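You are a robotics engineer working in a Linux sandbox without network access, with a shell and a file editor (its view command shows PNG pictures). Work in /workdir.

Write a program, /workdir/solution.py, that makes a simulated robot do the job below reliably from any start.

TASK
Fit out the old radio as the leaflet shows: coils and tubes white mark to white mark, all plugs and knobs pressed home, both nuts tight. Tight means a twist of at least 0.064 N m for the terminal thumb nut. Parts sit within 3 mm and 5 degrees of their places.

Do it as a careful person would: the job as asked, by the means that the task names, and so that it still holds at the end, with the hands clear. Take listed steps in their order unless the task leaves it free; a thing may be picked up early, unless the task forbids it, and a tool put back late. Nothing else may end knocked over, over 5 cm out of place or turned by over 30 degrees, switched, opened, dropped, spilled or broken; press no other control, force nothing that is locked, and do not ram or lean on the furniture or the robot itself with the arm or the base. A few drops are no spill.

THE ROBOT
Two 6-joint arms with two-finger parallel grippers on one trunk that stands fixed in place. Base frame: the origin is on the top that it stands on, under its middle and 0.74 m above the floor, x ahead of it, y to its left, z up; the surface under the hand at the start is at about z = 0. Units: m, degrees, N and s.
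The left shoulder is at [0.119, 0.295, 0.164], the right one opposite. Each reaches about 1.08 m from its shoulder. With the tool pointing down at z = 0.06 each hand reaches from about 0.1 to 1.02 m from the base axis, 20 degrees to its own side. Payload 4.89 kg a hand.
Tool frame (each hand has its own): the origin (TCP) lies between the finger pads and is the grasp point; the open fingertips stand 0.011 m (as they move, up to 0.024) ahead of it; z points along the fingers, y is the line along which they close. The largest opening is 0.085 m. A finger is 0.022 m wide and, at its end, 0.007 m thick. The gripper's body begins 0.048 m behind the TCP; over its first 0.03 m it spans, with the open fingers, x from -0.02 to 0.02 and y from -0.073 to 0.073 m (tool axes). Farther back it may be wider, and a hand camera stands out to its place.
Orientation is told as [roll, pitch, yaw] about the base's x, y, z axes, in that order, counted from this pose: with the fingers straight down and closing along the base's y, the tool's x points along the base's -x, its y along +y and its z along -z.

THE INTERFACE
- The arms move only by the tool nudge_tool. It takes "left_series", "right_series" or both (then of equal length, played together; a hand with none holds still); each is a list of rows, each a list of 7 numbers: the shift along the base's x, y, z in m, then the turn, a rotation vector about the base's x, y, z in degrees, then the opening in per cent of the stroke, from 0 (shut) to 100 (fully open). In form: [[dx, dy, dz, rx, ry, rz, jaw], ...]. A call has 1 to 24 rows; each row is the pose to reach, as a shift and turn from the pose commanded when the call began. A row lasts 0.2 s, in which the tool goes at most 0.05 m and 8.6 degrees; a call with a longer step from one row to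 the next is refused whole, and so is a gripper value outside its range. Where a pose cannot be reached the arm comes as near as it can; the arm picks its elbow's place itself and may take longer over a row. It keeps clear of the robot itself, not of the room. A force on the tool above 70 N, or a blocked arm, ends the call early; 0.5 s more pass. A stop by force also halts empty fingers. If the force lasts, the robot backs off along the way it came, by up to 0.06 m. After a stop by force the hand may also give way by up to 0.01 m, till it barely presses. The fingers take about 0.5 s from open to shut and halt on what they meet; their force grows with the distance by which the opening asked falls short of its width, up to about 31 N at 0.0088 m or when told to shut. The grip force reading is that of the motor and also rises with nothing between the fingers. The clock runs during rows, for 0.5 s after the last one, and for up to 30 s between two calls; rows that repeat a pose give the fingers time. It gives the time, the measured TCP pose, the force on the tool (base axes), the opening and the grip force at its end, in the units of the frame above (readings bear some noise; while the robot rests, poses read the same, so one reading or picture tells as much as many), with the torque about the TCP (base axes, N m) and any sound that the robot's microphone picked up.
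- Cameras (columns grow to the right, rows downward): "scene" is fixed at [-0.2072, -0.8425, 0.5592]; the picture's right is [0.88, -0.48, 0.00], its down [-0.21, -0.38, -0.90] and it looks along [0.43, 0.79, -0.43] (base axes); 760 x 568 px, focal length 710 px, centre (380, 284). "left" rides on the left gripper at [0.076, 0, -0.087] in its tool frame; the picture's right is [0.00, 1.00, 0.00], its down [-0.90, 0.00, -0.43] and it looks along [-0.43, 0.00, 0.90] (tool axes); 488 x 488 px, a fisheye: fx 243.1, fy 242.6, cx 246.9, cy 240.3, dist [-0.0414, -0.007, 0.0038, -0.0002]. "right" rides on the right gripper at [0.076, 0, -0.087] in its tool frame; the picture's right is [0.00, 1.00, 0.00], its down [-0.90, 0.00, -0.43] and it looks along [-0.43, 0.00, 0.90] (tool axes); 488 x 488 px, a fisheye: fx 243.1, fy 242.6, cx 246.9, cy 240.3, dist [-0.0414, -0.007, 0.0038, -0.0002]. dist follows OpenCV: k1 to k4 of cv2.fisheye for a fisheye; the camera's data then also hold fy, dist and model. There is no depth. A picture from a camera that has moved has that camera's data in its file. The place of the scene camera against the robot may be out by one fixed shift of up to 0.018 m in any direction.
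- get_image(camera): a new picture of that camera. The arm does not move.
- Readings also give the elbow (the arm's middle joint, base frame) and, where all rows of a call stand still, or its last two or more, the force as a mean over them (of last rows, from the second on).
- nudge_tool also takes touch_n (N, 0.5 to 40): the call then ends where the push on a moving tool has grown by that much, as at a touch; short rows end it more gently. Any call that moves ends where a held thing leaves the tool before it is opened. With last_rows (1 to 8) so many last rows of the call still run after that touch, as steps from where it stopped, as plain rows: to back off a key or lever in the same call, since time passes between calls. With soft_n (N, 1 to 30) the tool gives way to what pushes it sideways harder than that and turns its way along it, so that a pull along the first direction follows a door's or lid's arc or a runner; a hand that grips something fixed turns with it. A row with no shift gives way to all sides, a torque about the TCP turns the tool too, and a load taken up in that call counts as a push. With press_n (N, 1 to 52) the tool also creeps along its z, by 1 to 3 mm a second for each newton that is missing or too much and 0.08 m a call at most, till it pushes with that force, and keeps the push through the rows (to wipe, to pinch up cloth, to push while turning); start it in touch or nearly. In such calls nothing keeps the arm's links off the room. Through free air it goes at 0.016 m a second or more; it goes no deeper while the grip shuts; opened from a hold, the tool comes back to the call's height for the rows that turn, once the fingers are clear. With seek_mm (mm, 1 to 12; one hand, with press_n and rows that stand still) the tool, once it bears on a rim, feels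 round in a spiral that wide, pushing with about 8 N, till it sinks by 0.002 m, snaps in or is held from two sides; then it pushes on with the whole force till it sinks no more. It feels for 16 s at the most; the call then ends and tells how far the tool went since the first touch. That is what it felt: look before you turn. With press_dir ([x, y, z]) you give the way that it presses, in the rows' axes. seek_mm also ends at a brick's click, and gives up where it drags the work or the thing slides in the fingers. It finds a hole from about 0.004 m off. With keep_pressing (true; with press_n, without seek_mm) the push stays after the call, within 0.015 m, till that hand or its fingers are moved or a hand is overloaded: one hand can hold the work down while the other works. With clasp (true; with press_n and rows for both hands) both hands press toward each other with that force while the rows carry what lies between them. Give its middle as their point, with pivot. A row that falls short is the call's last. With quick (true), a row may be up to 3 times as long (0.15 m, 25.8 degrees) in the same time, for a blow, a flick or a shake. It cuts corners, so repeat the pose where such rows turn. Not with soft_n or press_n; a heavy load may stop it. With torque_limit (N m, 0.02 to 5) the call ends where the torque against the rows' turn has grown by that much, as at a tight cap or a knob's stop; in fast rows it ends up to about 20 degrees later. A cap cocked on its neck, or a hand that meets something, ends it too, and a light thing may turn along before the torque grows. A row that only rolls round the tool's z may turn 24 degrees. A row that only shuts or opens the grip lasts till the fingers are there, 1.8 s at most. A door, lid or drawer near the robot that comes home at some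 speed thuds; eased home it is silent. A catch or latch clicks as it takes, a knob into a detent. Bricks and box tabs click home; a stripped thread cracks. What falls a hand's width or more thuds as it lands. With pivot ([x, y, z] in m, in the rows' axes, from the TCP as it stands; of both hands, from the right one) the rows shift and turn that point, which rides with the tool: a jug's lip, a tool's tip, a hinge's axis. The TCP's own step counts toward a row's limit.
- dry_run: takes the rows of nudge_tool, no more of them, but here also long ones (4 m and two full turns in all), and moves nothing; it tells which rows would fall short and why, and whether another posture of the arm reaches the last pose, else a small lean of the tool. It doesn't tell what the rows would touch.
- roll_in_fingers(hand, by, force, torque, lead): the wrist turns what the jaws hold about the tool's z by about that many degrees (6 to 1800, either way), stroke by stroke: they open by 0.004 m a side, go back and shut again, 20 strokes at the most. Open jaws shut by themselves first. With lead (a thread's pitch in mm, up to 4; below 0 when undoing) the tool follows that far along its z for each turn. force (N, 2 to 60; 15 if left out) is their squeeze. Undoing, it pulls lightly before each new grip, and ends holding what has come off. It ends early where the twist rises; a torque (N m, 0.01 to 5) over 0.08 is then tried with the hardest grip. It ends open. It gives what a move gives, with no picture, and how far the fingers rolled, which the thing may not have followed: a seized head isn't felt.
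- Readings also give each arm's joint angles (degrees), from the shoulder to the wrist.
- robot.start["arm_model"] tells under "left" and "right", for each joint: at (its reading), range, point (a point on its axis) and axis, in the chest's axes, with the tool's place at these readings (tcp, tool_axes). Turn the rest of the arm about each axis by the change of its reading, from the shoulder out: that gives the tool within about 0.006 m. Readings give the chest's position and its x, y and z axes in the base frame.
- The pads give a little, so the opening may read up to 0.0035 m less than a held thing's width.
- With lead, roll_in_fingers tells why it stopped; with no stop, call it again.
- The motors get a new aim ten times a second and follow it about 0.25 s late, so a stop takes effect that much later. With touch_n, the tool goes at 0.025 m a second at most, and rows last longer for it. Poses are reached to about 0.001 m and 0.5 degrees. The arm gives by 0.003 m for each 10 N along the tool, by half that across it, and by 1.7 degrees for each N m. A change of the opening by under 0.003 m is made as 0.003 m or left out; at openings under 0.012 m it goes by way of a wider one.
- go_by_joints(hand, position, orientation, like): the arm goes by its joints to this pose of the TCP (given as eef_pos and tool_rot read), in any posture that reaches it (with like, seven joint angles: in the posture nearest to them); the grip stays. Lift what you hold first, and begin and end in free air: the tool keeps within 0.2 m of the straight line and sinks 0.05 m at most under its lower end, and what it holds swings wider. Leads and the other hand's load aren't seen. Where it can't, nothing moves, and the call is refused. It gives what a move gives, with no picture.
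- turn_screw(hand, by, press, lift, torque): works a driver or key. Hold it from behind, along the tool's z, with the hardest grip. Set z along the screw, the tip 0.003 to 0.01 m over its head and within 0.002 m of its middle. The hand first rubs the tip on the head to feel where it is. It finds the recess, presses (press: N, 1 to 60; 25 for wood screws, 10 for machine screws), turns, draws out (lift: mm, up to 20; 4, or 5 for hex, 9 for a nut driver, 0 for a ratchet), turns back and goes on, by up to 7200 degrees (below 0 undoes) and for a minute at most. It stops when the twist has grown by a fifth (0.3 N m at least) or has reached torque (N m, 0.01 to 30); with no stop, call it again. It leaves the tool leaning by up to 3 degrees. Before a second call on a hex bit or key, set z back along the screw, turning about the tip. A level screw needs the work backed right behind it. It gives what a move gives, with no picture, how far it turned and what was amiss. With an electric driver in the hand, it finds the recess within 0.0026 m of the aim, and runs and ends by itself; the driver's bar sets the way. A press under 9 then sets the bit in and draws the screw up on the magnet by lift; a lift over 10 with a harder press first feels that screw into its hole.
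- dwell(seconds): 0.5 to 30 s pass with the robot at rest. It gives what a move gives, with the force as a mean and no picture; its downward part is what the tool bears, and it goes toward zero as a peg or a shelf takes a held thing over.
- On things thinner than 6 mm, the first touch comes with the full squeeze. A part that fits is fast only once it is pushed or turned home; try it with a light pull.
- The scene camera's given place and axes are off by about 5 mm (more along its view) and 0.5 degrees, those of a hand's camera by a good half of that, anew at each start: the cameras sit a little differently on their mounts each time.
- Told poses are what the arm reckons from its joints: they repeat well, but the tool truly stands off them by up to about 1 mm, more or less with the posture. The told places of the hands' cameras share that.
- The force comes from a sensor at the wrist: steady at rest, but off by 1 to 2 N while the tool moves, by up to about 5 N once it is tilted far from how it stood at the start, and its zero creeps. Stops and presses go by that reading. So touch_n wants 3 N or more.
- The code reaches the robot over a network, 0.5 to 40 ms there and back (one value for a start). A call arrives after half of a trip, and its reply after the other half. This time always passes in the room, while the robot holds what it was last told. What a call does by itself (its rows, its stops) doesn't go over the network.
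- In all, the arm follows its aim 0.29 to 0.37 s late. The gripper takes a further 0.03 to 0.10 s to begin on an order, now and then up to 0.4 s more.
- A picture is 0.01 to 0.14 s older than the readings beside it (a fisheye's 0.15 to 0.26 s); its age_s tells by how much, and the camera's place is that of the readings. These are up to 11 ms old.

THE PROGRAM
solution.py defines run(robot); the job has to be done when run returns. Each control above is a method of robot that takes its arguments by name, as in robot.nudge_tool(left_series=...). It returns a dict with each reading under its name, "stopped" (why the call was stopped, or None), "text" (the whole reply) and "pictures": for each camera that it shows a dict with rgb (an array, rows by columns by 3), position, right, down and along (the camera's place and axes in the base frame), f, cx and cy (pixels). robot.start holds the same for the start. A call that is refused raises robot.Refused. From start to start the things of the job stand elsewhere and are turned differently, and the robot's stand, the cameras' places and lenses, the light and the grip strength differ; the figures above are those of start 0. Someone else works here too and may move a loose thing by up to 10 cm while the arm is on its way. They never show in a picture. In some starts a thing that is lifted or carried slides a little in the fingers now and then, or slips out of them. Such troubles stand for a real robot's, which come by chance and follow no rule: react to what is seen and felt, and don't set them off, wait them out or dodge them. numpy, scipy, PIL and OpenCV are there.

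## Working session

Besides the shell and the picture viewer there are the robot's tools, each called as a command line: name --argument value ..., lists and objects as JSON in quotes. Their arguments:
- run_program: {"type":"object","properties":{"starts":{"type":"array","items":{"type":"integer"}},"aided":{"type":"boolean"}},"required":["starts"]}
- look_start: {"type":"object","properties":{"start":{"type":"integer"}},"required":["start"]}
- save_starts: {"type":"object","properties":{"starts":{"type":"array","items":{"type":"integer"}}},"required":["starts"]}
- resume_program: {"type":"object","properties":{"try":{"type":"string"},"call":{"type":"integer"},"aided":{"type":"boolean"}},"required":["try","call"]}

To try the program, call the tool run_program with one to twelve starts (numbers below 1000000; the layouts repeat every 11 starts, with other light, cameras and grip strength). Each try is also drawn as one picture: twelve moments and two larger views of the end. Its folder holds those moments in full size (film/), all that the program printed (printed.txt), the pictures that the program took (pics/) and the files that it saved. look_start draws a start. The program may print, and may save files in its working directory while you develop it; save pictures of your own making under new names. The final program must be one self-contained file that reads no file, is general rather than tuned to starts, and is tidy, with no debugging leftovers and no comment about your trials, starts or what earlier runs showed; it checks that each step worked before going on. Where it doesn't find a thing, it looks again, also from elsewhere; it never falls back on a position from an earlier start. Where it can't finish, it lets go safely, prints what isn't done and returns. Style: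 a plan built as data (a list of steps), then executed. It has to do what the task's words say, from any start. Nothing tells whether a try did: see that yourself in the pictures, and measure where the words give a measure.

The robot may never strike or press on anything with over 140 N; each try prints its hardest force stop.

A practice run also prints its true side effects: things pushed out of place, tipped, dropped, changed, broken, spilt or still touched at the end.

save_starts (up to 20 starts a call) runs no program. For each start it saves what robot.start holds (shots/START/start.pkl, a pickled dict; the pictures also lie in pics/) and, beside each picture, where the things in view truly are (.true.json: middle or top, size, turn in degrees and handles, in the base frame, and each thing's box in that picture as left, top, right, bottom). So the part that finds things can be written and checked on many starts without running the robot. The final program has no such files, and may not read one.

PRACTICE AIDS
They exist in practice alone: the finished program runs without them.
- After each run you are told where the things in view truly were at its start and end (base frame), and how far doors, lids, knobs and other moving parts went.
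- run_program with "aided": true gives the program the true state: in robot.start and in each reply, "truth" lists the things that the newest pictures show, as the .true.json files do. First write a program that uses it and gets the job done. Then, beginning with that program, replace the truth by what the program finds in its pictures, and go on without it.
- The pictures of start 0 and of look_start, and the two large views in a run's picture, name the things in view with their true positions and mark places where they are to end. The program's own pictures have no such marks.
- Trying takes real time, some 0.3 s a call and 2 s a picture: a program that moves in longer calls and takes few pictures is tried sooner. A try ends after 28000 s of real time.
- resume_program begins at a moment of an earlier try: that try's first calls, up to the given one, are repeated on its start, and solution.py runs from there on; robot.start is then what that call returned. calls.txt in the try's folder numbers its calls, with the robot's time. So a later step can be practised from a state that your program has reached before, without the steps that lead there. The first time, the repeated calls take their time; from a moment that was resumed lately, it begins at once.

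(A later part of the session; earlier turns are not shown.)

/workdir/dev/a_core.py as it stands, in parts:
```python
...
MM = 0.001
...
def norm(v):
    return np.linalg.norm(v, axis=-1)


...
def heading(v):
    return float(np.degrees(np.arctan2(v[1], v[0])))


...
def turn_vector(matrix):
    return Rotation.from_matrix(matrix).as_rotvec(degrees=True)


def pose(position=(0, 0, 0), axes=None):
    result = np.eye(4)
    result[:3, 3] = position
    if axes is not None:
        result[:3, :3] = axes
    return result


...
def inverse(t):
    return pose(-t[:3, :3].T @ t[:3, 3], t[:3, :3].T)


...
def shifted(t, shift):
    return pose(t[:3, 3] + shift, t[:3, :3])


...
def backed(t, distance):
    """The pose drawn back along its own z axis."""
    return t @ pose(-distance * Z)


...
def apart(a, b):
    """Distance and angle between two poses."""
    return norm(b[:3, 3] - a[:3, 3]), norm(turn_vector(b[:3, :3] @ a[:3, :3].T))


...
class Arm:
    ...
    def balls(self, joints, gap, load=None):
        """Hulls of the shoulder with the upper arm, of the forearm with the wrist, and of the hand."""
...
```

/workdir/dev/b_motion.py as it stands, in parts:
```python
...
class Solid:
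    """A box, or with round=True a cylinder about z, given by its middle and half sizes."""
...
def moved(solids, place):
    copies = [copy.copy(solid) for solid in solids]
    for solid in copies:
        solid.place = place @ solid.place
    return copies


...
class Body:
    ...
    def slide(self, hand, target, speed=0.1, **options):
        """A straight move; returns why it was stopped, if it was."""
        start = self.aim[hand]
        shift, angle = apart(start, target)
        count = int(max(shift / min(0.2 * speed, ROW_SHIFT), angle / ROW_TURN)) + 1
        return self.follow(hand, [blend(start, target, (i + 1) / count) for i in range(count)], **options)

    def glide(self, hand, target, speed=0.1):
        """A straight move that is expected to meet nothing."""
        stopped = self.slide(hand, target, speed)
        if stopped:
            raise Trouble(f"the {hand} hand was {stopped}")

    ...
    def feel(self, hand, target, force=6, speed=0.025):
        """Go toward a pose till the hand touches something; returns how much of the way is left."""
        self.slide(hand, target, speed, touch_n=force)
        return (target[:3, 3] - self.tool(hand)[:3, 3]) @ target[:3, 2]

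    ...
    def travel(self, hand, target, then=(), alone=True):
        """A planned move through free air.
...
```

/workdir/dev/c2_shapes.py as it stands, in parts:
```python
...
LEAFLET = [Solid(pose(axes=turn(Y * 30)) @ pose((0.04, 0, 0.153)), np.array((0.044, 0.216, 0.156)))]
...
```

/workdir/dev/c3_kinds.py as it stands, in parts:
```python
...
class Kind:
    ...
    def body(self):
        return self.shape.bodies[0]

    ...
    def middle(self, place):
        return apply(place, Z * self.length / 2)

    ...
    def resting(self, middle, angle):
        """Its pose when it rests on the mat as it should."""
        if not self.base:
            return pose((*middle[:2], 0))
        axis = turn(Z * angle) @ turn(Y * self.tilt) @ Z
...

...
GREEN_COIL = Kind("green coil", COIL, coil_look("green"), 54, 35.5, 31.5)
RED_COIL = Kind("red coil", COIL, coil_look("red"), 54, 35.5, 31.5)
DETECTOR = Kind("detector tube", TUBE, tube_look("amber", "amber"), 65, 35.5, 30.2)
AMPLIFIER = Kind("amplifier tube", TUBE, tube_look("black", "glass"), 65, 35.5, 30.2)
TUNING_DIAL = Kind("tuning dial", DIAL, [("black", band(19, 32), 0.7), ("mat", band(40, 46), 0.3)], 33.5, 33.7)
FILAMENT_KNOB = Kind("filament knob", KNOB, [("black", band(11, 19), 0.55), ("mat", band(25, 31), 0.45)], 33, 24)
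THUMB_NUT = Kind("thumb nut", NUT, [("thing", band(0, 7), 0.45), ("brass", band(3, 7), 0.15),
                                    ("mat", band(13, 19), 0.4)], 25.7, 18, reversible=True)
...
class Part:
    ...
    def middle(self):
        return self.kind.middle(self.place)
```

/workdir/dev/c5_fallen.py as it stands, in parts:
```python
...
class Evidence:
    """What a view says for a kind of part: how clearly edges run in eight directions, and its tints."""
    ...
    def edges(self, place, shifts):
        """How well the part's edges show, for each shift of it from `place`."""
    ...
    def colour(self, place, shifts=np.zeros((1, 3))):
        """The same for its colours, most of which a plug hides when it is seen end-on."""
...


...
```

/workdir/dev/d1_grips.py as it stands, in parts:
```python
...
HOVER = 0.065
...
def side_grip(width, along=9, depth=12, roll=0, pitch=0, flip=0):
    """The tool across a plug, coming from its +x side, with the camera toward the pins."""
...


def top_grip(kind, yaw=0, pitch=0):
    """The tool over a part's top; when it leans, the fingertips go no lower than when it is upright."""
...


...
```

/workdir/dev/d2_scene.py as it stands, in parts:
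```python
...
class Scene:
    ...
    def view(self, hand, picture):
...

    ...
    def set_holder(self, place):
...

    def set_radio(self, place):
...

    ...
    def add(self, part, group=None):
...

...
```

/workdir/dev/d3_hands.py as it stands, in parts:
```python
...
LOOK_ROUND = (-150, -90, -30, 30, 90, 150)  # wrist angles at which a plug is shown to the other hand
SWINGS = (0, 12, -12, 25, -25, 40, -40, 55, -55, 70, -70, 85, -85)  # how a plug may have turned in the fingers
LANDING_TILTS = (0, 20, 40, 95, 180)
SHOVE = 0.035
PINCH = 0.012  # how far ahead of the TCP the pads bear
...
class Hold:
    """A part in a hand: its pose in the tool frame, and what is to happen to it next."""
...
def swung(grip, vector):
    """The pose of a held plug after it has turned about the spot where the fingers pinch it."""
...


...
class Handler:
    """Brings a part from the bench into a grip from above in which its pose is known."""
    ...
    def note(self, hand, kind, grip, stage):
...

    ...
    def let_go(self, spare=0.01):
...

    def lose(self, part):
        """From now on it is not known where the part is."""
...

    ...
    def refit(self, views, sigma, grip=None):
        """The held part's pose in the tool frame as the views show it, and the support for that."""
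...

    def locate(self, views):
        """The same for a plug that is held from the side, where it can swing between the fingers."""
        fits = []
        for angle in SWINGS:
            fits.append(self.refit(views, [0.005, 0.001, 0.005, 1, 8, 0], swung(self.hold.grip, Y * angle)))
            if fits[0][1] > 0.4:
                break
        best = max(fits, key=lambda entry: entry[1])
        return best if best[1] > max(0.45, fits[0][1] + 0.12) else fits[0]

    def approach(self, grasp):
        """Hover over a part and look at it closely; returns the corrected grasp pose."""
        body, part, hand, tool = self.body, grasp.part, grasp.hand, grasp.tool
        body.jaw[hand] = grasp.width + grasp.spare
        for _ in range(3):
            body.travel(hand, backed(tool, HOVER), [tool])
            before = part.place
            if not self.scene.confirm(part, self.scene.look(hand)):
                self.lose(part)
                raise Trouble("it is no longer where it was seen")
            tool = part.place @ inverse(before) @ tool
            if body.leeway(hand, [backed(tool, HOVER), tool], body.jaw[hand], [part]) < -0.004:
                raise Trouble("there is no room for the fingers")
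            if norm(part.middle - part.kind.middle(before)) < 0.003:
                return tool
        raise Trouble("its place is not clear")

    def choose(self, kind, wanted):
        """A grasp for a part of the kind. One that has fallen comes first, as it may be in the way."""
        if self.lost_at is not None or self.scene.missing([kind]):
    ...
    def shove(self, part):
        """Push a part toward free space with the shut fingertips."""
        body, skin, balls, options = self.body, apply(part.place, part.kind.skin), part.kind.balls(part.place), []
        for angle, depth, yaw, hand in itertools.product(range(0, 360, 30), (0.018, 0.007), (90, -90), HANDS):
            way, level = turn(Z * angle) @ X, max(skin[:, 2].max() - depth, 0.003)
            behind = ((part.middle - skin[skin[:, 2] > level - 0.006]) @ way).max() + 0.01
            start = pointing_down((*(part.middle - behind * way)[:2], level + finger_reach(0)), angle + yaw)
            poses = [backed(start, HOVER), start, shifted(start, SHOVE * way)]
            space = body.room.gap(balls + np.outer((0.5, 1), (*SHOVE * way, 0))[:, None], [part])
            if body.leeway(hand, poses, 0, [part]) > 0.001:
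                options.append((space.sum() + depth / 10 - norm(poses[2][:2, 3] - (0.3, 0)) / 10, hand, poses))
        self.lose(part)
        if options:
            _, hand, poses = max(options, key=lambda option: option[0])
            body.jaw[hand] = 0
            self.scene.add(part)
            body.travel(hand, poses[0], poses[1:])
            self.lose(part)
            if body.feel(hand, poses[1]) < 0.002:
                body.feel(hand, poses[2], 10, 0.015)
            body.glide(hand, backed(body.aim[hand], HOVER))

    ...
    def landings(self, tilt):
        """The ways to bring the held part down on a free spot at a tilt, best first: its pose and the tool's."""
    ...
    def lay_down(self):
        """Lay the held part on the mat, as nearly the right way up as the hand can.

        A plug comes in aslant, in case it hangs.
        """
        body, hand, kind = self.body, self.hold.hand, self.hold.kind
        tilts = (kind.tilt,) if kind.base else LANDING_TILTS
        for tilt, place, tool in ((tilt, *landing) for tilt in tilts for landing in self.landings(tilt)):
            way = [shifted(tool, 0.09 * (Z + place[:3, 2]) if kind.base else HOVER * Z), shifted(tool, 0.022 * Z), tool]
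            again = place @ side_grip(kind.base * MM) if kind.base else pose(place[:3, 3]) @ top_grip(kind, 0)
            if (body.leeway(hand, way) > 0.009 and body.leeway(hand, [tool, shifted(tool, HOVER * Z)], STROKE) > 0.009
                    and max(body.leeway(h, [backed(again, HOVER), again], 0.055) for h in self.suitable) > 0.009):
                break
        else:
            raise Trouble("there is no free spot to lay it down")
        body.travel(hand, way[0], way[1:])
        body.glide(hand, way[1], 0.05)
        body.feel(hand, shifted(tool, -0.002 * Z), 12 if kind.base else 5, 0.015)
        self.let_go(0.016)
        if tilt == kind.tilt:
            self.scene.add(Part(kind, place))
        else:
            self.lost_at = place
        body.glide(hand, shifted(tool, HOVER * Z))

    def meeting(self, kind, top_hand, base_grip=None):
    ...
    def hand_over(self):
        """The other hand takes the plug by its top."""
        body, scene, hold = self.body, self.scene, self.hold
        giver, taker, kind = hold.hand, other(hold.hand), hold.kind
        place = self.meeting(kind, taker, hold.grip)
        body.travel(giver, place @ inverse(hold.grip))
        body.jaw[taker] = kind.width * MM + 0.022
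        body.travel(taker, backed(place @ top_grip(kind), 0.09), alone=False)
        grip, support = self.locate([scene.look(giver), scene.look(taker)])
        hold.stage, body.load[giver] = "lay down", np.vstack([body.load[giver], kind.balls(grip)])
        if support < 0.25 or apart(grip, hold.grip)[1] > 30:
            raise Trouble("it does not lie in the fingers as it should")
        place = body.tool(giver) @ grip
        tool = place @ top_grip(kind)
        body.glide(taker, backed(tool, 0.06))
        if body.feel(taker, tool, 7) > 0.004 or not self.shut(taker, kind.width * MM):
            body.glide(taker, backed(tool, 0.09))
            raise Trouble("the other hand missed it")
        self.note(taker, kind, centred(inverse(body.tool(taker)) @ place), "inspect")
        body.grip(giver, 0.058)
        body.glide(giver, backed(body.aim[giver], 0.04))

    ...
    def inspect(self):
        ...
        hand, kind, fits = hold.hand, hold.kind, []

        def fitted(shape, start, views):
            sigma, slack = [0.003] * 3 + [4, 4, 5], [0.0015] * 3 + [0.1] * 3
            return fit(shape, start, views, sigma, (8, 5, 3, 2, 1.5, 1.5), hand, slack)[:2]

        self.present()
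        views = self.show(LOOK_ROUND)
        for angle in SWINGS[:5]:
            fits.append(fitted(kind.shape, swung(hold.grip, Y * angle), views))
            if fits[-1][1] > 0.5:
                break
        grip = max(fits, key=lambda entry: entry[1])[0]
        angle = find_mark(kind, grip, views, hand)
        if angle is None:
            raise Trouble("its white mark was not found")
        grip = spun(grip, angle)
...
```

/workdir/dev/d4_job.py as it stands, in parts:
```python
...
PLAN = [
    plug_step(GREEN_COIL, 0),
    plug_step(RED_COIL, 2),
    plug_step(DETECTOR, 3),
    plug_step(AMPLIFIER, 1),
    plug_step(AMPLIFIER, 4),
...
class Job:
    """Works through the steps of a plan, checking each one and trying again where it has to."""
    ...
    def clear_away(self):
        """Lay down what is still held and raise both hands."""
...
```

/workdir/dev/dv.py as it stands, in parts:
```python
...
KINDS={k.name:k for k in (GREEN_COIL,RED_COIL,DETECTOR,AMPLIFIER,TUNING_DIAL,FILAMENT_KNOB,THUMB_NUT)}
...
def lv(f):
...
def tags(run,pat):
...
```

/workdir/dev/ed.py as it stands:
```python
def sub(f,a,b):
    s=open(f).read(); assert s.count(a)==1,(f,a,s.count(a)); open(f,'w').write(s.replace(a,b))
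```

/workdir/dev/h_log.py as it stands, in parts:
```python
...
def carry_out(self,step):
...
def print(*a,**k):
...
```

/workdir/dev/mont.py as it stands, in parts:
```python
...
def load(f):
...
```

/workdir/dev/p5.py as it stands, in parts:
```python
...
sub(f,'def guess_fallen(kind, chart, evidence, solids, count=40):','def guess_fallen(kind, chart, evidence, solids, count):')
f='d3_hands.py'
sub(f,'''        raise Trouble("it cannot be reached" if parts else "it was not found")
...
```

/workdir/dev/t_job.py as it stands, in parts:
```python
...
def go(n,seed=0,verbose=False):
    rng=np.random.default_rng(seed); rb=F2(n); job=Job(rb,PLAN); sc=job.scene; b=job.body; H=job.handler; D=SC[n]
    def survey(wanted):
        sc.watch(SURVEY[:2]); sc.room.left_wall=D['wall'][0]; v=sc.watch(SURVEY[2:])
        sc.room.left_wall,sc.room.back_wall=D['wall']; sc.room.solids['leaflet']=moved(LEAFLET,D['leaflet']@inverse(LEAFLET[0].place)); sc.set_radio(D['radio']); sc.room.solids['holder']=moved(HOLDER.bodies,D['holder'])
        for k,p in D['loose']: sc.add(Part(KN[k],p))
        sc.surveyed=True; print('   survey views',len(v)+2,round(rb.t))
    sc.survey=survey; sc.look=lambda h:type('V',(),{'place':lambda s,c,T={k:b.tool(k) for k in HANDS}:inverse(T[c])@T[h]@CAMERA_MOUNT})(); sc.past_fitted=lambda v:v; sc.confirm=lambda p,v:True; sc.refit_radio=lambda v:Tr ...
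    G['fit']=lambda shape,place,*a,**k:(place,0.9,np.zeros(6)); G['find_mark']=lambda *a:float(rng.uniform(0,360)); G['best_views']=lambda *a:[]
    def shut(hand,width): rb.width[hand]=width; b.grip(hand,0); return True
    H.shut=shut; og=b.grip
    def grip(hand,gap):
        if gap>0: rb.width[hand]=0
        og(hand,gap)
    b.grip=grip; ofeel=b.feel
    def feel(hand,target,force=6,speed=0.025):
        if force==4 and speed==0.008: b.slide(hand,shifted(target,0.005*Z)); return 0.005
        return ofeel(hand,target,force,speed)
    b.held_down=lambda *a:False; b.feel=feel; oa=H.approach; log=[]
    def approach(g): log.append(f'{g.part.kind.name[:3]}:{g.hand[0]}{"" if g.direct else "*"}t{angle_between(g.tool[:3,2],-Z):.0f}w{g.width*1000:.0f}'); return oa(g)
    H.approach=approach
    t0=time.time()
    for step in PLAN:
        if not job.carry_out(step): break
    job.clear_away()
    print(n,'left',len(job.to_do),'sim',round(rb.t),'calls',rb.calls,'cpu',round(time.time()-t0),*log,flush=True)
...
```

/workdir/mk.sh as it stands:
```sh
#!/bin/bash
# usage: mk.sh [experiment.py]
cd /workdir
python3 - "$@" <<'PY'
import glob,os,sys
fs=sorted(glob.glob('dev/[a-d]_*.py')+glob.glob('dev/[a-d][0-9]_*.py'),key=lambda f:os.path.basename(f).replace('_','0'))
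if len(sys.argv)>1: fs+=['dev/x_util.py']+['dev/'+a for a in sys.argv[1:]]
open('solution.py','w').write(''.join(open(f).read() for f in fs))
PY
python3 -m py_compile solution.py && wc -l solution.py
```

```bash
cd /workdir/dev; cat > p_loc.py <<'EOF'
from ed import sub
f='d3_hands.py'
sub(f,'''SWINGS = (0, 12, -12, 25, -25, 40, -40, 55, -55, 70, -70, 85, -85)  # how a plug may have turned in the fingers
LANDING_TILTS = (0, 20, 40, 95, 180)
''','''SWINGS = (0, 12, -12, 25, -25)  # how a plug that is held by its top may have turned in the fingers
PLUG_LANDINGS, KNOB_LANDINGS = (88, 105, 120, 140), (0, 20, 40, 95, 180)  # tilts for laying a part down
''')
sub(f,'''        fits = []
        for angle in SWINGS:
            fits.append(self.refit(views, [0.005, 0.001, 0.005, 1, 8, 0], swung(self.hold.grip, Y * angle)))
            if fits[0][1] > 0.4:
                break
        best = max(fits, key=lambda entry: entry[1])
        return best if best[1] > max(0.45, fits[0][1] + 0.12) else fits[0]
''','''        hold, sigma, starts = self.hold, [0.005, 0.001, 0.005, 1, 8, 0], []
        first, tool = self.refit(views, sigma), views[0].tools[hold.hand]
        if first[1] > 0.45:
            return first
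        evidence = [Evidence(view, self.scene.mats[view.hand], hold.kind) for view in views]
        shifts = np.mgrid[-9:10:3, :1, -9:10:3].reshape(3, -1).T * MM @ tool[:3, :3].T
        for angle in range(-120, 121, 6):
            place = tool @ swung(hold.grip, Y * angle)
            score = sum(seen.edges(place, shifts) + seen.colour(place, shifts) for seen in evidence) - 10 * norm(shifts)
            starts.append((score.max(), inverse(tool) @ shifted(place, shifts[score.argmax()])))
        starts.sort(key=lambda entry: -entry[0])
        best = max((self.refit(views, sigma, grip) for _, grip in starts[:6]), key=lambda entry: entry[1])
        return best if best[1] > max(0.45, first[1] + 0.12) else first
''')
sub(f,'''        tilts = (kind.tilt,) if kind.base else LANDING_TILTS
        for tilt, place, tool in ((tilt, *landing) for tilt in tilts for landing in self.landings(tilt)):
            way = [shifted(tool, 0.09 * (Z + place[:3, 2]) if kind.base else HOVER * Z), shifted(tool, 0.022 * Z), tool]
            again = place @ side_grip(kind.base * MM) if kind.base else pose(place[:3, 3]) @ top_grip(kind, 0)
''','''        tilts, regrip = (PLUG_LANDINGS, side_grip(kind.base * MM)) if kind.base else (KNOB_LANDINGS, top_grip(kind))
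        for tilt, place, tool in ((tilt, *landing) for tilt in tilts for landing in self.landings(tilt)):
            coming = 0.09 * (Z + place[:3, 2] * (1, 1, 0)) if kind.base else HOVER * Z
            way = [shifted(tool, coming), shifted(tool, 0.022 * Z), tool]
            again = kind.resting(kind.middle(place), heading(place[:3, 2])) @ regrip
''')
sub(f,'''        body.glide(hand, way[1], 0.05)
        body.feel(hand, shifted(tool, -0.002 * Z), 12 if kind.base else 5, 0.015)
        self.let_go(0.016)
        if tilt == kind.tilt:
            self.scene.add(Part(kind, place))
        else:
            self.lost_at = place
        body.glide(hand, shifted(tool, HOVER * Z))
''','''        if not body.slide(hand, way[1], 0.025, touch_n=18):
            body.feel(hand, shifted(tool, -0.002 * Z), 12 if kind.base else 5, 0.015)
        self.let_go(0.016)
        if tilt == kind.tilt and apart(body.tool(hand), tool)[0] < 0.02:
            self.scene.add(Part(kind, place))
        else:
            self.lost_at = place
        body.glide(hand, shifted(body.aim[hand], HOVER * Z))
''')
sub(f,'''        hold.stage, body.load[giver] = "lay down", np.vstack([body.load[giver], kind.balls(grip)])
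        if support < 0.25 or apart(grip, hold.grip)[1] > 30:
''','''        self.note(giver, kind, grip if support > 0.45 else hold.grip, "lay down")
        if support < 0.25 or apart(grip, hold.grip)[1] > 30:
''')
sub(f,"for angle in SWINGS[:5]:","for angle in SWINGS:")
sub(f,'''        self.lose(part)
        if options:
            _, hand, poses = max(options, key=lambda option: option[0])
            body.jaw[hand] = 0
            self.scene.add(part)
            body.travel(hand, poses[0], poses[1:])
            self.lose(part)
            if body.feel(hand, poses[1]) < 0.002:
                body.feel(hand, poses[2], 10, 0.015)
            body.glide(hand, backed(body.aim[hand], HOVER))
''','''        if options:
            _, hand, poses = max(options, key=lambda option: option[0])
            body.jaw[hand] = 0
            body.travel(hand, poses[0], poses[1:])
            if body.feel(hand, poses[1]) < 0.002:
                body.feel(hand, poses[2], 10, 0.015)
            body.glide(hand, backed(body.aim[hand], HOVER))
        self.lose(part)
''')
EOF
python3 p_loc.py; cat > s16.py <<'EOF'
from dv import *
import types
def ang(g,p): return turn_vector(p[:3,:3]@g[:3,:3].T)[1]
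for run in sorted(sum([glob.glob(f'/workdir/runs/{r}_start*') for r in sys.argv[1:]],[])):
    run=os.path.basename(run); fs=tags(run,'hand_over.look')
    for a,b in zip(fs[::2],fs[1::2]):
        views=[lv(a),lv(b)]; h,k,g,st=views[0].D['hold']; kind=KINDS[k]
        H=Handler(None,types.SimpleNamespace(mats=views[0].D['mats'])); H.hold=Hold(h,kind,g,st)
        p,s=H.locate(views)
        if s<=0.45 or abs(ang(g,p))>8: print(run,views[0].name,k,round(s,2),round(ang(g,p)))
EOF
python3 s16.py 016 018 020; grep -n "lay_down" ../runs/0{16,18,20}*/log.txt | grep "lay_down.glide\|lay_down.feel" | cut -c1-190 | head -50
```

```text
016_start35 0083 green coil 0.68 -22
016_start39 0066 green coil 0.16 1
016_start40 0064 green coil 0.39 3
016_start42 0063 green coil 0.4 1
018_start55 0358 detector tube 0.44 4
020_start61 0300 amplifier tube 0.44 3
020_start63 0122 red coil 0.66 113
020_start63 0341 amplifier tube 0.6 26
020_start64 0191 detector tube 0.53 9
020_start64 0328 amplifier tube 0.58 34
020_start64 0355 amplifier tube 0.59 30
../runs/016_start34/log.txt:156:122 lay_down.glide l t=160.2 [350.0, 467.7, 50.3] [-0.1, -2.3, -90.4] F [0.6, -0.3, 0.1] g 14.8 28.0    
../runs/016_start34/log.txt:157:123 lay_down.feel l t=163.0 [350.3, 467.8, 26.8] [-0.1, -2.6, -90.4] F [-0.2, 1.0, 0.9] g 14.8 27.7 {'touch_n': 5} STOP stopped in row 9 (left hand): the forc
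../runs/016_start34/log.txt:159:125 lay_down.glide l t=165.8 [349.7, 466.7, 92.4] [0.1, -2.1, -89.9] F [0.2, 0.1, -0.5] g 30.4 0.1    
../runs/016_start35/log.txt:84:63 lay_down.glide l t=93.1 [457.2, 436.4, 50.7] [0.1, -2.1, -134.8] F [-0.9, -2.0, 5.4] g 31.3 36.3    
../runs/016_start35/log.txt:85:64 lay_down.feel l t=94.3 [457.6, 436.9, 48.3] [0.0, -2.1, -134.9] F [0.0, -0.7, -0.2] g 31.3 36.8 {'touch_n': 5} STOP stopped in row 4 (left hand): the force 
../runs/016_start35/log.txt:87:66 lay_down.glide l t=97.0 [456.4, 437.1, 92.5] [0.1, -1.5, -134.9] F [0.4, -0.2, -0.3] g 47.1 0.1    
../runs/016_start35/log.txt:276:201 lay_down.glide l t=264.1 [440.3, 465.8, 57.8] [0.3, -1.8, 89.7] F [-0.4, 0.0, 0.0] g 26.4 36.9    
../runs/016_start35/log.txt:277:202 lay_down.feel l t=266.7 [440.3, 465.8, 35.4] [0.3, -1.7, 89.7] F [0.2, 0.3, 0.9] g 26.4 36.8 {'touch_n': 5} STOP stopped in row 9 (left hand): the force o
../runs/016_start35/log.txt:279:204 lay_down.glide l t=269.6 [440.0, 465.0, 100.8] [0.1, -1.8, 89.7] F [0.1, 0.1, -0.1] g 41.8 0.0    
../runs/016_start35/log.txt:756:586 lay_down.glide l t=958.6 [470.8, 329.9, 47.5] [-0.1, 0.0, -44.9] F [0.0, -0.1, 0.6] g 16.7 36.9    
../runs/016_start35/log.txt:757:587 lay_down.feel l t=961.1 [470.6, 329.9, 25.5] [-0.1, 0.0, -44.9] F [0.4, -0.3, 1.6] g 16.7 36.4 {'touch_n': 5} STOP stopped in row 9 (left hand): the force
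../runs/016_start35/log.txt:759:589 lay_down.glide l t=964.0 [470.2, 329.8, 90.7] [-0.1, -0.1, -44.9] F [0.2, -0.2, 0.2] g 32.9 0.0    
../runs/016_start35/log.txt:785:608 lay_down.glide l t=990.5 [469.4, 330.7, 47.5] [0.2, 0.1, -44.9] F [-0.1, -0.4, 0.5] g 16.7 36.4    
../runs/016_start35/log.txt:786:609 lay_down.feel l t=993.0 [469.0, 330.6, 25.6] [0.1, 0.1, -44.9] F [0.1, -0.7, 0.9] g 16.7 36.5 {'touch_n': 5} STOP stopped in row 9 (left hand): the force 
../runs/016_start35/log.txt:788:611 lay_down.glide l t=995.9 [469.0, 330.6, 90.5] [0.2, 0.1, -44.9] F [0.3, -0.2, 0.0] g 32.9 0.1    
../runs/016_start35/log.txt:814:630 lay_down.glide l t=1023.8 [470.4, 330.2, 48.7] [0.1, -0.1, -0.1] F [-0.2, -0.7, 0.8] g 17.7 36.5    
../runs/016_start35/log.txt:815:631 lay_down.feel l t=1026.3 [470.3, 330.2, 26.4] [0.1, -0.1, -0.1] F [0.1, -0.1, 1.1] g 17.7 36.7 {'touch_n': 5} STOP stopped in row 9 (left hand): the force
../runs/016_start35/log.txt:817:633 lay_down.glide l t=1029.2 [470.4, 330.3, 91.1] [0.2, 0.1, 0.4] F [0.0, -0.3, 0.3] g 33.5 0.0    
../runs/016_start35/log.txt:847:656 lay_down.glide l t=1066.2 [469.6, 330.1, 48.0] [0.1, 0.0, -0.1] F [-0.3, -0.3, 1.2] g 16.4 36.6    
../runs/016_start35/log.txt:848:657 lay_down.feel l t=1068.8 [469.6, 330.1, 25.1] [0.1, 0.0, -0.1] F [0.1, -0.3, 2.0] g 16.4 37.1 {'touch_n': 5} STOP stopped in row 9 (left hand): the force 
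../runs/016_start35/log.txt:850:659 lay_down.glide l t=1071.7 [469.3, 330.0, 91.1] [0.1, -0.1, -0.1] F [0.0, -0.6, 0.2] g 32.9 0.1    
../runs/016_start35/log.txt:876:678 lay_down.glide l t=1101.6 [469.9, 330.0, 46.9] [0.2, 0.2, -45.1] F [0.1, -0.3, 1.0] g 17.7 37.5    
../runs/016_start35/log.txt:877:679 lay_down.feel l t=1104.2 [470.1, 329.8, 25.0] [0.2, 0.2, -45.1] F [0.3, 0.0, 1.5] g 17.7 37.4 {'touch_n': 5} STOP stopped in row 9 (left hand): the force 
../runs/016_start35/log.txt:879:681 lay_down.glide l t=1107.1 [469.4, 329.7, 90.2] [-0.1, -0.1, -44.6] F [0.3, -0.1, 1.0] g 33.5 0.1    
../runs/016_start35/log.txt:905:700 lay_down.glide l t=1138.6 [469.7, 330.0, 48.1] [0.3, 0.0, -44.8] F [0.0, -0.4, 0.7] g 16.4 37.3    
../runs/016_start35/log.txt:906:701 lay_down.feel l t=1141.2 [469.9, 330.0, 25.7] [0.2, 0.0, -44.8] F [0.2, -0.4, 1.3] g 16.4 37.0 {'touch_n': 5} STOP stopped in row 9 (left hand): the force
../runs/016_start35/log.txt:908:703 lay_down.glide l t=1144.1 [469.8, 329.8, 90.6] [0.0, -0.4, -45.3] F [0.2, -0.4, 0.3] g 32.9 0.1    
../runs/016_start35/log.txt:935:723 lay_down.glide l t=1177.8 [470.6, 329.6, 47.5] [-0.2, -0.2, -0.3] F [0.1, -0.1, 0.8] g 16.4 36.7    
../runs/016_start35/log.txt:936:724 lay_down.feel l t=1180.4 [470.4, 329.5, 25.8] [-0.2, -0.1, -0.3] F [-0.1, 0.1, 1.4] g 16.4 36.9 {'touch_n': 5} STOP stopped in row 9 (left hand): the forc
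../runs/016_start35/log.txt:938:726 lay_down.glide l t=1183.3 [470.2, 330.3, 90.9] [-0.2, -0.2, -0.3] F [0.0, -0.3, 0.4] g 32.9 0.1    
../runs/016_start35/log.txt:969:750 lay_down.glide r t=1233.8 [469.8, 329.7, 48.7] [-0.2, 0.3, 90.1] F [0.4, 0.0, 0.6] g 16.4 36.8    
../runs/016_start35/log.txt:970:751 lay_down.feel r t=1236.2 [469.4, 329.6, 24.1] [-0.1, 0.3, 90.1] F [0.3, -0.5, 1.5] g 16.4 36.8 {'touch_n': 5}   
../runs/016_start35/log.txt:972:753 lay_down.glide r t=1239.1 [470.2, 329.6, 91.5] [-0.2, 0.2, 90.1] F [0.4, -0.3, -0.4] g 32.9 0.1    
../runs/016_start36/log.txt:629:516 lay_down.glide r t=854.2 [200.1, -259.9, 50.5] [0.4, -28.3, -90.1] F [-0.6, -0.9, 3.6] g 18.0 43.2    
../runs/016_start36/log.txt:630:517 lay_down.feel r t=856.8 [200.5, -259.8, 27.9] [0.4, -28.3, -90.1] F [-0.2, -0.6, 4.9] g 18.0 42.9 {'touch_n': 5} STOP stopped in row 9 (right hand): the f
../runs/016_start36/log.txt:632:519 lay_down.glide r t=859.8 [199.5, -259.7, 93.5] [0.0, -28.3, -89.8] F [-0.7, -0.9, 3.2] g 33.6 0.0    
../runs/016_start37/log.txt:307:247 lay_down.glide l t=318.9 [199.8, 118.8, 47.7] [0.3, -2.4, -89.8] F [0.4, 0.4, -0.3] g 14.8 31.9    
../runs/016_start37/log.txt:308:248 lay_down.feel l t=321.6 [200.1, 119.3, 25.2] [0.2, -2.6, -89.9] F [0.2, 0.6, 0.8] g 14.8 31.3 {'touch_n': 5} STOP stopped in row 9 (left hand): the force 
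../runs/016_start37/log.txt:310:250 lay_down.glide l t=324.5 [199.4, 119.5, 91.4] [0.1, -2.0, -89.9] F [0.0, -0.1, -0.2] g 31.3 0.0    
../runs/016_start37/log.txt:404:326 lay_down.glide l t=411.0 [189.5, 170.3, 50.9] [0.1, -2.0, -135.4] F [-0.4, 0.6, -0.1] g 35.7 30.5    
../runs/016_start37/log.txt:405:327 lay_down.feel l t=413.6 [190.0, 169.9, 28.2] [0.1, -2.0, -135.4] F [0.3, 0.6, 0.6] g 35.7 31.8 {'touch_n': 5} STOP stopped in row 9 (left hand): the force
../runs/016_start37/log.txt:407:329 lay_down.glide l t=416.4 [189.1, 170.2, 92.9] [0.0, -1.6, -134.9] F [0.2, 0.7, -0.2] g 51.6 0.1    
../runs/016_start37/log.txt:512:405 lay_down.glide l t=518.2 [167.9, 181.9, 57.5] [0.0, -2.4, 135.0] F [0.0, 0.4, -0.2] g 25.2 32.1    
../runs/016_start37/log.txt:513:406 lay_down.feel l t=520.8 [168.0, 181.9, 35.3] [-0.1, -2.4, 135.0] F [0.3, 0.3, -0.3] g 24.4 31.5 {'touch_n': 5} STOP stopped in row 9 (left hand): the forc
../runs/016_start37/log.txt:515:408 lay_down.glide l t=523.7 [168.4, 181.6, 101.7] [-0.1, -2.1, 135.0] F [0.3, 0.3, -0.1] g 40.0 0.2    
../runs/016_start39/log.txt:129:89 lay_down.glide l t=131.9 [200.8, 232.4, 54.6] [0.1, 18.3, -90.1] F [-0.1, 0.8, 0.0] g 35.2 34.3    
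../runs/016_start39/log.txt:130:90 lay_down.feel l t=134.5 [201.0, 232.4, 32.9] [0.1, 18.3, -90.2] F [0.2, 0.5, 1.0] g 35.2 34.1 {'touch_n': 5} STOP stopped in row 9 (left hand): the force o
../runs/016_start39/log.txt:132:92 lay_down.glide l t=137.4 [199.4, 232.5, 97.3] [-0.1, 18.2, -89.8] F [0.2, 1.1, 0.1] g 50.8 0.1    
../runs/016_start40/log.txt:614:521 _run_module_as_main._run_code.clear_away.lay_down.glide l t=834.8 [350.6, -186.1, 47.3] [0.2, -1.9, -89.8] F [0.3, 0.5, 1.2] g 31.7 36.1    
../runs/016_start40/log.txt:615:522 _run_module_as_main._run_code.clear_away.lay_down.feel l t=837.3 [351.0, -186.5, 26.2] [0.2, -1.9, -89.8] F [0.9, 0.7, 2.1] g 31.7 35.8 {'touch_n': 5} STO
```

```bash
cd /workdir/dev; cat > e13.py <<'EOF'

def run0(robot):
    import json
    C=json.load(open('/workdir/dev/resume.json'))
    robot.start={**pickle.load(open('/workdir/shots/0/start.pkl','rb')),**robot.start}
    job=Job(robot,PLAN[C['first']:]); b,sc,H=job.body,job.scene,job.handler
    D=pickle.load(open('/workdir/runs/'+C['view'],'rb'))
    sc.set_radio(D['radio']); sc.mounts.update(D['mounts']); sc.mats=D['mats']; sc.set_holder(D['holder'])
    lp=pose((*C['leaflet'],0)); sc.room.solids['leaflet']=moved(LEAFLET,lp); sc.room.back_wall=C['leaflet'][0]+0.21
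    sc.leaflet_foot=[Solid(lp@pose((0.15,0,0)),np.array((0.15,0.22,0.01)))]
    K={k.name:k for k in (GREEN_COIL,RED_COIL,DETECTOR,AMPLIFIER,TUNING_DIAL,FILAMENT_KNOB,THUMB_NUT)}
    for n,p in D['loose']: sc.add(Part(K[n],p))
    for n,p in D['fitted']: sc.add(Part(K[n],p),sc.fitted)
    sc.surveyed=True
    if D['hold']:
        h,k,g,st=D['hold']; H.note(h,K[k],g,st); b.jaw[h]=0
    for step in PLAN[C['first']:C['last']+1]:
        print(job.carry_out(step))
    job.clear_away()
EOF
echo '{"view":"020_start63/v/0122.pkl","first":1,"last":1,"leaflet":[0.53,0.067]}' > resume.json; cd ..; ./mk.sh h_log.py e13.py; cd dev; python3 t_job.py 0 1 7 2>&1 | tail
```

```text
2474 solution.py
    for n in map(int,sys.argv[2:]): go(n,int(sys.argv[1]))
                                    ~~^^^^^^^^^^^^^^^^^^^^
  File "/workdir/dev/t_job.py", line 35, in go
    if not job.carry_out(step): break
           ~~~~~~~~~~~~~^^^^^^
  File "<string>", line 2299, in carry_out
  File "<string>", line 2292, in advance
  File "<string>", line 1955, in hand_over
  File "<string>", line 1807, in locate
AttributeError: 'V' object has no attribute 'tools'
```

resume_program --try "020_start63" --call 120

```text
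start 63: the program ran to its end; ended at 292 s after 99 calls; force stops 0; side effects: none; picture: runs/022_start63/film.png
truly, at the start (base frame, m): breadboard radio middle [0.277, -0.077, 0.033], turned -29.0 degrees; green radio coil middle [0.451, 0.187, 0.017], turned -23.0 degrees; red radio coil middle [0.179, 0.271, 0.017], turned 29.0 degrees; detector tube middle [0.319, 0.153, 0.021], turned -131.0 degrees; amplifier tube middle [0.243, 0.361, 0.017], turned -66.0 degrees; amplifier tube middle [0.462, 0.403, 0.017], turned 45.0 degrees; amplifier tube middle [0.195, 0.14, 0.017], turned 141.0 degrees; tuning dial middle [0.358, -0.348, 0.013], turned -90.0 degrees; tuning dial middle [0.172, -0.344, 0.013], turned -126.0 degrees; filament knob middle [0.265, -0.523, 0.013], turned 130.0 degrees; terminal thumb nut middle [0.562, -0.357, 0.006], turned -20.0 degrees; terminal thumb nut middle [0.449, -0.378, 0.006], turned -174.0 degrees; leaflet middle [0.626, 0.067, 0.133], turned -91.0 degrees; tube holder middle [0.333, 0.255, 0.01], turned -90.0 degrees
truly, at the end (base frame, m): breadboard radio middle [0.277, -0.077, 0.033], turned -29.0 degrees; green radio coil middle [0.181, 0.036, 0.068], turned -29.0 degrees; red radio coil middle [0.278, -0.019, 0.068], turned -29.0 degrees; detector tube middle [0.319, 0.153, 0.021], turned -131.0 degrees; amplifier tube middle [0.243, 0.361, 0.017], turned -66.0 degrees; amplifier tube middle [0.462, 0.403, 0.017], turned 45.0 degrees; amplifier tube middle [0.195, 0.14, 0.017], turned 141.0 degrees; tuning dial middle [0.358, -0.348, 0.013], turned -90.0 degrees; tuning dial middle [0.172, -0.344, 0.013], turned -126.0 degrees; filament knob middle [0.265, -0.523, 0.013], turned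 130.0 degrees; terminal thumb nut middle [0.562, -0.357, 0.006], turned -20.0 degrees; terminal thumb nut middle [0.449, -0.378, 0.006], turned -174.0 degrees; leaflet middle [0.626, 0.067, 0.133], turned -91.0 degrees; tube holder middle [0.333, 0.255, 0.01], turned -90.0 degrees
red coil in socket 3: it does not lie in the fingers as it should
True
wall 178 sim 292.4 calls 99
```

```bash
cd /workdir; grep -v "   fit" runs/022_start63/log.txt | cut -c1-200 | head -32; cd dev; sed -i "s/sc.survey=survey; sc.look=lambda h:type('V',(),{/sc.survey=survey; sc.look=lambda h:type('V',(),{'tools':{k:b.tool(k) for k in HANDS},/" t_job.py;  python3 t_job.py 0 1 7 2>&1 | tail -5; echo '{"view":"020_start64/v/0328.pkl","first":4,"last":4,"leaflet":[0.535,-0.03]}' > resume.json
```

```text
   hold left red coil hand over [8.5, 0.0, 14.2] axis [-0.94, -0.0, -0.342] x 0.0
===== red coil in socket 3 wall 0
2 hand_over.travel.make_way.drive r t=176.8 [371.4, -228.6, 389.5] [-0.1, -0.2, 95.1] F [-1.5, -0.3, -0.5] g 57.6 0.0    
4 hand_over.travel.drive l t=178.1 [329.8, -1.8, 216.6] [0.1, -24.9, -90.1] F [-0.1, 0.4, -0.4] g 31.2 36.8    
6 hand_over.travel.drive r t=180.4 [329.6, -101.8, 302.3] [-0.1, -45.2, 90.2] F [-2.0, 1.2, 1.0] g 57.6 0.0    
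7 hand_over.look.rest l t=181.3 [329.8, -1.8, 216.6] [0.1, -25.0, -90.1] F [0.1, 0.5, -0.4] g 31.2 36.7    
8 hand_over.look IMG left
9 hand_over.look.rest r t=182.3 [329.7, -101.8, 302.2] [-0.2, -45.2, 90.2] F [-2.1, 1.0, 1.2] g 57.6 0.1    
10 hand_over.look IMG right
   hold left red coil lay down [-10.7, 0.3, 15.2] axis [0.059, 0.0, 0.998] x 180.0
!! red coil in socket 3: it does not lie in the fingers as it should
12 lay_down.travel.make_way.drive r t=185.6 [371.7, -228.7, 389.4] [0.2, -0.5, 96.3] F [-1.7, 0.3, 0.4] g 57.6 0.0    
14 lay_down.travel.drive l t=188.9 [409.8, 130.9, 155.4] [0.3, 56.8, -90.1] F [-1.6, -2.0, 0.4] g 31.2 36.6    
15 lay_down l t=193.8 [410.2, 52.8, 87.4] [0.3, 56.8, -90.1] F [-0.7, -1.9, 0.6] g 31.2 36.8 {'touch_n': 18}   
16 lay_down.feel l t=196.1 [409.9, 52.3, 64.7] [0.3, 57.1, -90.0] F [-1.7, -3.8, 5.1] g 31.2 37.2 {'touch_n': 12}   
17 lay_down.let_go.grip.rest l t=198.0 [409.9, 52.2, 64.6] [0.3, 57.1, -90.0] F [-1.5, -2.3, 1.0] g 47.2 0.0    
18 lay_down.glide l t=199.5 [409.7, 53.0, 128.1] [0.4, 57.0, -90.0] F [-1.1, -2.6, 0.7] g 47.2 0.0    
20 fetch.pick.choose.search.examine.watch.travel.drive l t=203.3 [513.9, 135.4, 110.2] [0.1, 0.1, 0.2] F [-0.4, -0.8, -0.2] g 85.1 0.0    
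21 fetch.pick.choose.search.examine.watch.look.rest l t=204.2 [513.7, 135.4, 110.2] [0.1, 0.0, 0.2] F [-0.6, -1.1, -0.3] g 85.1 0.0    
22 fetch.pick.choose.search.examine.watch.look IMG left
24 fetch.pick.choose.search.examine.watch.travel.drive l t=206.0 [431.1, 88.4, 110.2] [0.2, 0.0, 0.2] F [-0.2, 0.7, 0.2] g 85.1 0.1    
25 fetch.pick.choose.search.examine.watch.look.rest l t=206.9 [431.1, 88.4, 110.1] [0.2, 0.1, 0.2] F [0.3, 0.6, 0.4] g 85.1 0.0    
26 fetch.pick.choose.search.examine.watch.look IMG left
28 fetch.pick.choose.search.examine.watch.travel.drive l t=208.6 [513.2, 40.7, 109.5] [0.2, 0.1, 0.2] F [-0.4, -0.6, -0.3] g 85.1 0.1    
29 fetch.pick.choose.search.examine.watch.look.rest l t=209.5 [513.3, 40.8, 109.6] [0.2, 0.0, 0.2] F [-0.6, -0.5, 0.3] g 85.1 0.0    
30 fetch.pick.choose.search.examine.watch.look IMG left
   judge h.examine.candidates.<genexpr> red coil 0.63 [410.0, 89.8, 27.9] tilt 119 truth []
   judge h.examine.candidates.<genexpr> red coil 1.13 [410.0, 87.6, 17.0] tilt 87 truth []
   judge h.examine.candidates.<genexpr> red coil 0.69 [412.5, 90.1, 28.2] tilt 120 truth []
   judge h.examine.candidates.<genexpr> red coil 0.75 [410.0, 101.1, 17.5] tilt 90 truth []
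   judge h.examine.candidates.<genexpr> red coil 0.72 [412.4, 87.7, 27.4] tilt 66 truth []
   judge h.examine.candidates.<genexpr> red coil 0.52 [410.0, 85.3, 16.8] tilt 97 truth []
   survey views 8 17
1 left 0 sim 2122 calls 317 cpu 8 gre:lt2w32 red:lt2w14 det:lt2w30 amp:lt2w30 amp:lt22w30 amp:lt18w30 tun:rt0w34 tun:r*t15w34 tun:lt0w34 fil:rt0w24 thu:rt0w18 thu:lt0w18
   survey views 8 17
7 left 0 sim 2125 calls 320 cpu 12 gre:lt2w32 red:lt18w32 det:rt2w30 amp:lt2w30 amp:lt16w30 amp:rt15w30 tun:rt0w34 tun:lt0w34 fil:rt0w24 thu:rt0w18 thu:r*t0w18 thu:lt0w18
```

resume_program --try "020_start64" --call 326

```text
start 64: the program ran to its end; ended at 568 s after 87 calls; force stops 0; side effects: none; picture: runs/023_start64/film.png
truly, at the start (base frame, m): breadboard radio middle [0.311, -0.05, 0.033], turned -92.0 degrees; green radio coil middle [0.482, 0.14, 0.017], turned 98.0 degrees; red radio coil middle [0.546, 0.331, 0.017], turned -100.0 degrees; detector tube middle [0.299, 0.407, 0.017], turned -58.0 degrees; amplifier tube middle [0.175, 0.361, 0.017], turned -67.0 degrees; amplifier tube middle [0.083, 0.168, 0.017], turned 95.0 degrees; amplifier tube middle [0.497, 0.243, 0.017], turned 124.0 degrees; tuning dial middle [0.559, -0.321, 0.013], turned -177.0 degrees; tuning dial middle [0.468, -0.162, 0.013], turned -176.0 degrees; filament knob middle [0.099, -0.259, 0.013], turned -124.0 degrees; terminal thumb nut middle [0.445, -0.047, 0.006], turned 10.0 degrees; terminal thumb nut middle [0.326, -0.326, 0.006], turned -23.0 degrees; leaflet middle [0.632, -0.03, 0.133], turned -90.0 degrees; tube holder middle [0.333, 0.255, 0.01], turned -90.0 degrees
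truly, at the end (base frame, m): breadboard radio middle [0.311, -0.05, 0.033], turned -92.0 degrees; green radio coil middle [0.368, 0.088, 0.068], turned -92.0 degrees; red radio coil middle [0.364, -0.024, 0.068], turned -92.0 degrees; detector tube middle [0.361, -0.08, 0.081], turned -92.0 degrees; amplifier tube middle [0.175, 0.361, 0.017], turned -67.0 degrees; amplifier tube middle [0.36, -0.136, 0.081], turned -92.0 degrees; amplifier tube middle [0.366, 0.032, 0.081], turned -92.0 degrees; tuning dial middle [0.559, -0.321, 0.013], turned -177.0 degrees; tuning dial middle [0.468, -0.162, 0.013], turned -176.0 degrees; filament knob middle [0.099, -0.259, 0.013], turned -124.0 degrees; terminal thumb nut middle [0.445, -0.047, 0.006], turned 10.0 degrees; terminal thumb nut middle [0.326, -0.326, 0.006], turned -23.0 degrees; leaflet middle [0.632, -0.03, 0.133], turned -90.0 degrees; tube holder middle [0.333, 0.255, 0.01], turned -90.0 degrees
amplifier tube in socket 5: it does not lie in the fingers as it should
True
wall 164 sim 567.6 calls 87
```

```bash
cd /workdir; grep -v "   fit\|rest \|judge" runs/023_start64/log.txt | cut -c1-180 | sed -n 6,22p; ./mk.sh; awk 'length>120{print FILENAME": "FNR": "length}' solution.py; python3 -m pyflakes solution.py 2>&1 | head; for s in 59 60 61 63 64 65 66 67 68 69; do grep -h "roll " runs/020_start$s/log.txt | tail -2 | cut -c1-420; done | head -6; cat runs/020_start59/printed.txt | tail -5; ls runs/020_start59
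```

```text
8 hand_over.look IMG left
10 hand_over.look IMG right
   hold left amplifier tube lay down [5.6, 0.3, 19.8] axis [-0.971, -0.005, 0.237] x 179.9
!! amplifier tube in socket 5: it does not lie in the fingers as it should
12 lay_down.travel.make_way.drive r t=477.8 [521.6, -202.7, 346.5] [0.2, 0.1, 99.1] F [0.0, -0.1, -0.4] g 57.6 0.0    
14 lay_down.travel.drive l t=480.9 [229.0, -374.8, 125.5] [-0.3, -15.8, -89.4] F [0.2, 0.4, -1.0] g 30.4 44.0    
15 lay_down l t=486.1 [230.2, -284.7, 57.9] [-0.4, -15.8, -89.4] F [-0.1, 0.2, -0.9] g 30.4 43.0 {'touch_n': 18}   
16 lay_down.feel l t=488.3 [229.9, -285.1, 36.9] [-0.3, -16.6, -89.3] F [1.1, 0.5, 5.4] g 30.4 44.3 {'touch_n': 12}   
18 lay_down.glide l t=491.5 [229.9, -284.3, 99.1] [-0.1, -15.6, -89.4] F [0.3, 0.8, -1.4] g 46.4 0.0    
   grasp amplifier tube left direct at [230.0, -330.0, 16.7] tilt 2 w 30.2 spare 0.016
20 fetch.pick.approach.approach.travel.drive l t=493.6 [229.5, -291.1, 90.9] [-0.3, -1.9, -90.3] F [-0.6, 0.5, -0.2] g 46.0 0.1    
22 fetch.pick.approach.approach.look IMG left
23 fetch.pick.settle.glide l t=495.2 [231.1, -291.3, 79.3] [-0.4, -2.0, -91.3] F [-0.9, -0.1, -0.5] g 46.0 0.1    
24 fetch.pick.settle.glide l t=496.1 [231.6, -291.9, 75.5] [0.1, -2.3, -91.8] F [-0.4, 0.5, -0.1] g 46.0 0.0    
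25 fetch.pick.settle.glide l t=496.9 [231.4, -291.7, 71.1] [0.1, -2.3, -91.8] F [-0.7, 0.0, -0.1] g 46.0 0.0    
26 fetch.pick.feel l t=499.5 [231.4, -293.2, 26.9] [0.1, -2.3, -91.3] F [-0.6, 0.2, -0.4] g 46.0 0.1 {'touch_n': 6}   
   hold left amplifier tube hand over [9.2, -0.0, 11.3] axis [-1.0, 0.0, 0.004] x -180.0
2335 solution.py
solution.py: 1364: 122
solution.py: 1546: 122
python3.13: No module named pyflakes
561 tighten.roll r t=1080.8 [446.4, 201.3, 62.5] [-0.7, -0.2, -65.7] F [-0.1, -0.4, 0.1] g 26.0 0.0 {'by': 720, 'lead': 0.8, 'torque': 0.11} STOP the twist at the wrist rose to the torque asked for  head pan, tilt: [8.4, 64.4] | fingers rolled: 1.0 | strokes: 2 | stopped: the twist at the wrist rose to the torque asked for
562 tighten.roll r t=1092.5 [446.4, 201.3, 62.5] [-0.5, -0.2, -70.3] F [-0.4, 0.3, 0.4] g 26.0 0.0 {'by': 720, 'lead': 0.8, 'torque': 0.11} STOP the twist at the wrist rose to the torque asked for  head pan, tilt: [8.4, 64.4] | fingers rolled: 0.0 | strokes: 2 | stopped: the twist at the wrist rose to the torque asked for
583 tighten.roll l t=1179.1 [214.4, -239.5, 61.8] [1.2, -0.8, -50.2] F [-0.9, -1.1, -0.3] g 26.0 0.1 {'by': 720, 'lead': 0.8, 'torque': 0.11} STOP the twist at the wrist rose to the torque asked for  fingers rolled: 700.0 | strokes: 7 | stopped: the twist at the wrist rose to the torque asked for
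584 tighten.roll l t=1190.7 [214.4, -239.4, 61.9] [0.8, -0.7, -50.3] F [-0.9, -0.5, -0.8] g 26.0 0.1 {'by': 720, 'lead': 0.8, 'torque': 0.11} STOP the twist at the wrist rose to the torque asked for  fingers rolled: 0.0 | strokes: 2 | stopped: the twist at the wrist rose to the torque asked for
560 tighten.roll r t=1139.5 [246.2, -125.9, 60.9] [0.4, 1.3, 32.7] F [0.4, -0.6, 0.4] g 26.0 0.1 {'by': 720, 'lead': 0.8, 'torque': 0.11} STOP the twist at the wrist rose to the torque asked for  fingers rolled: 671.0 | strokes: 7 | stopped: the twist at the wrist rose to the torque asked for
561 tighten.roll r t=1150.7 [246.2, -125.7, 61.0] [0.1, 1.3, 32.8] F [0.6, -0.6, 0.2] g 26.0 0.0 {'by': 720, 'lead': 0.8, 'torque': 0.11} STOP the twist at the wrist rose to the torque asked for  fingers rolled: 0.0 | strokes: 2 | stopped: the twist at the wrist rose to the torque asked for
amplifier tube in socket 2: the left hand has lost its hold
The amplifier tube has slipped out of the left hand.
The radio is fitted out.
wall 1861 sim 1100.9 calls 566
calls.txt
film
film.png
log.txt
pics
printed.txt
solution.py
v
```

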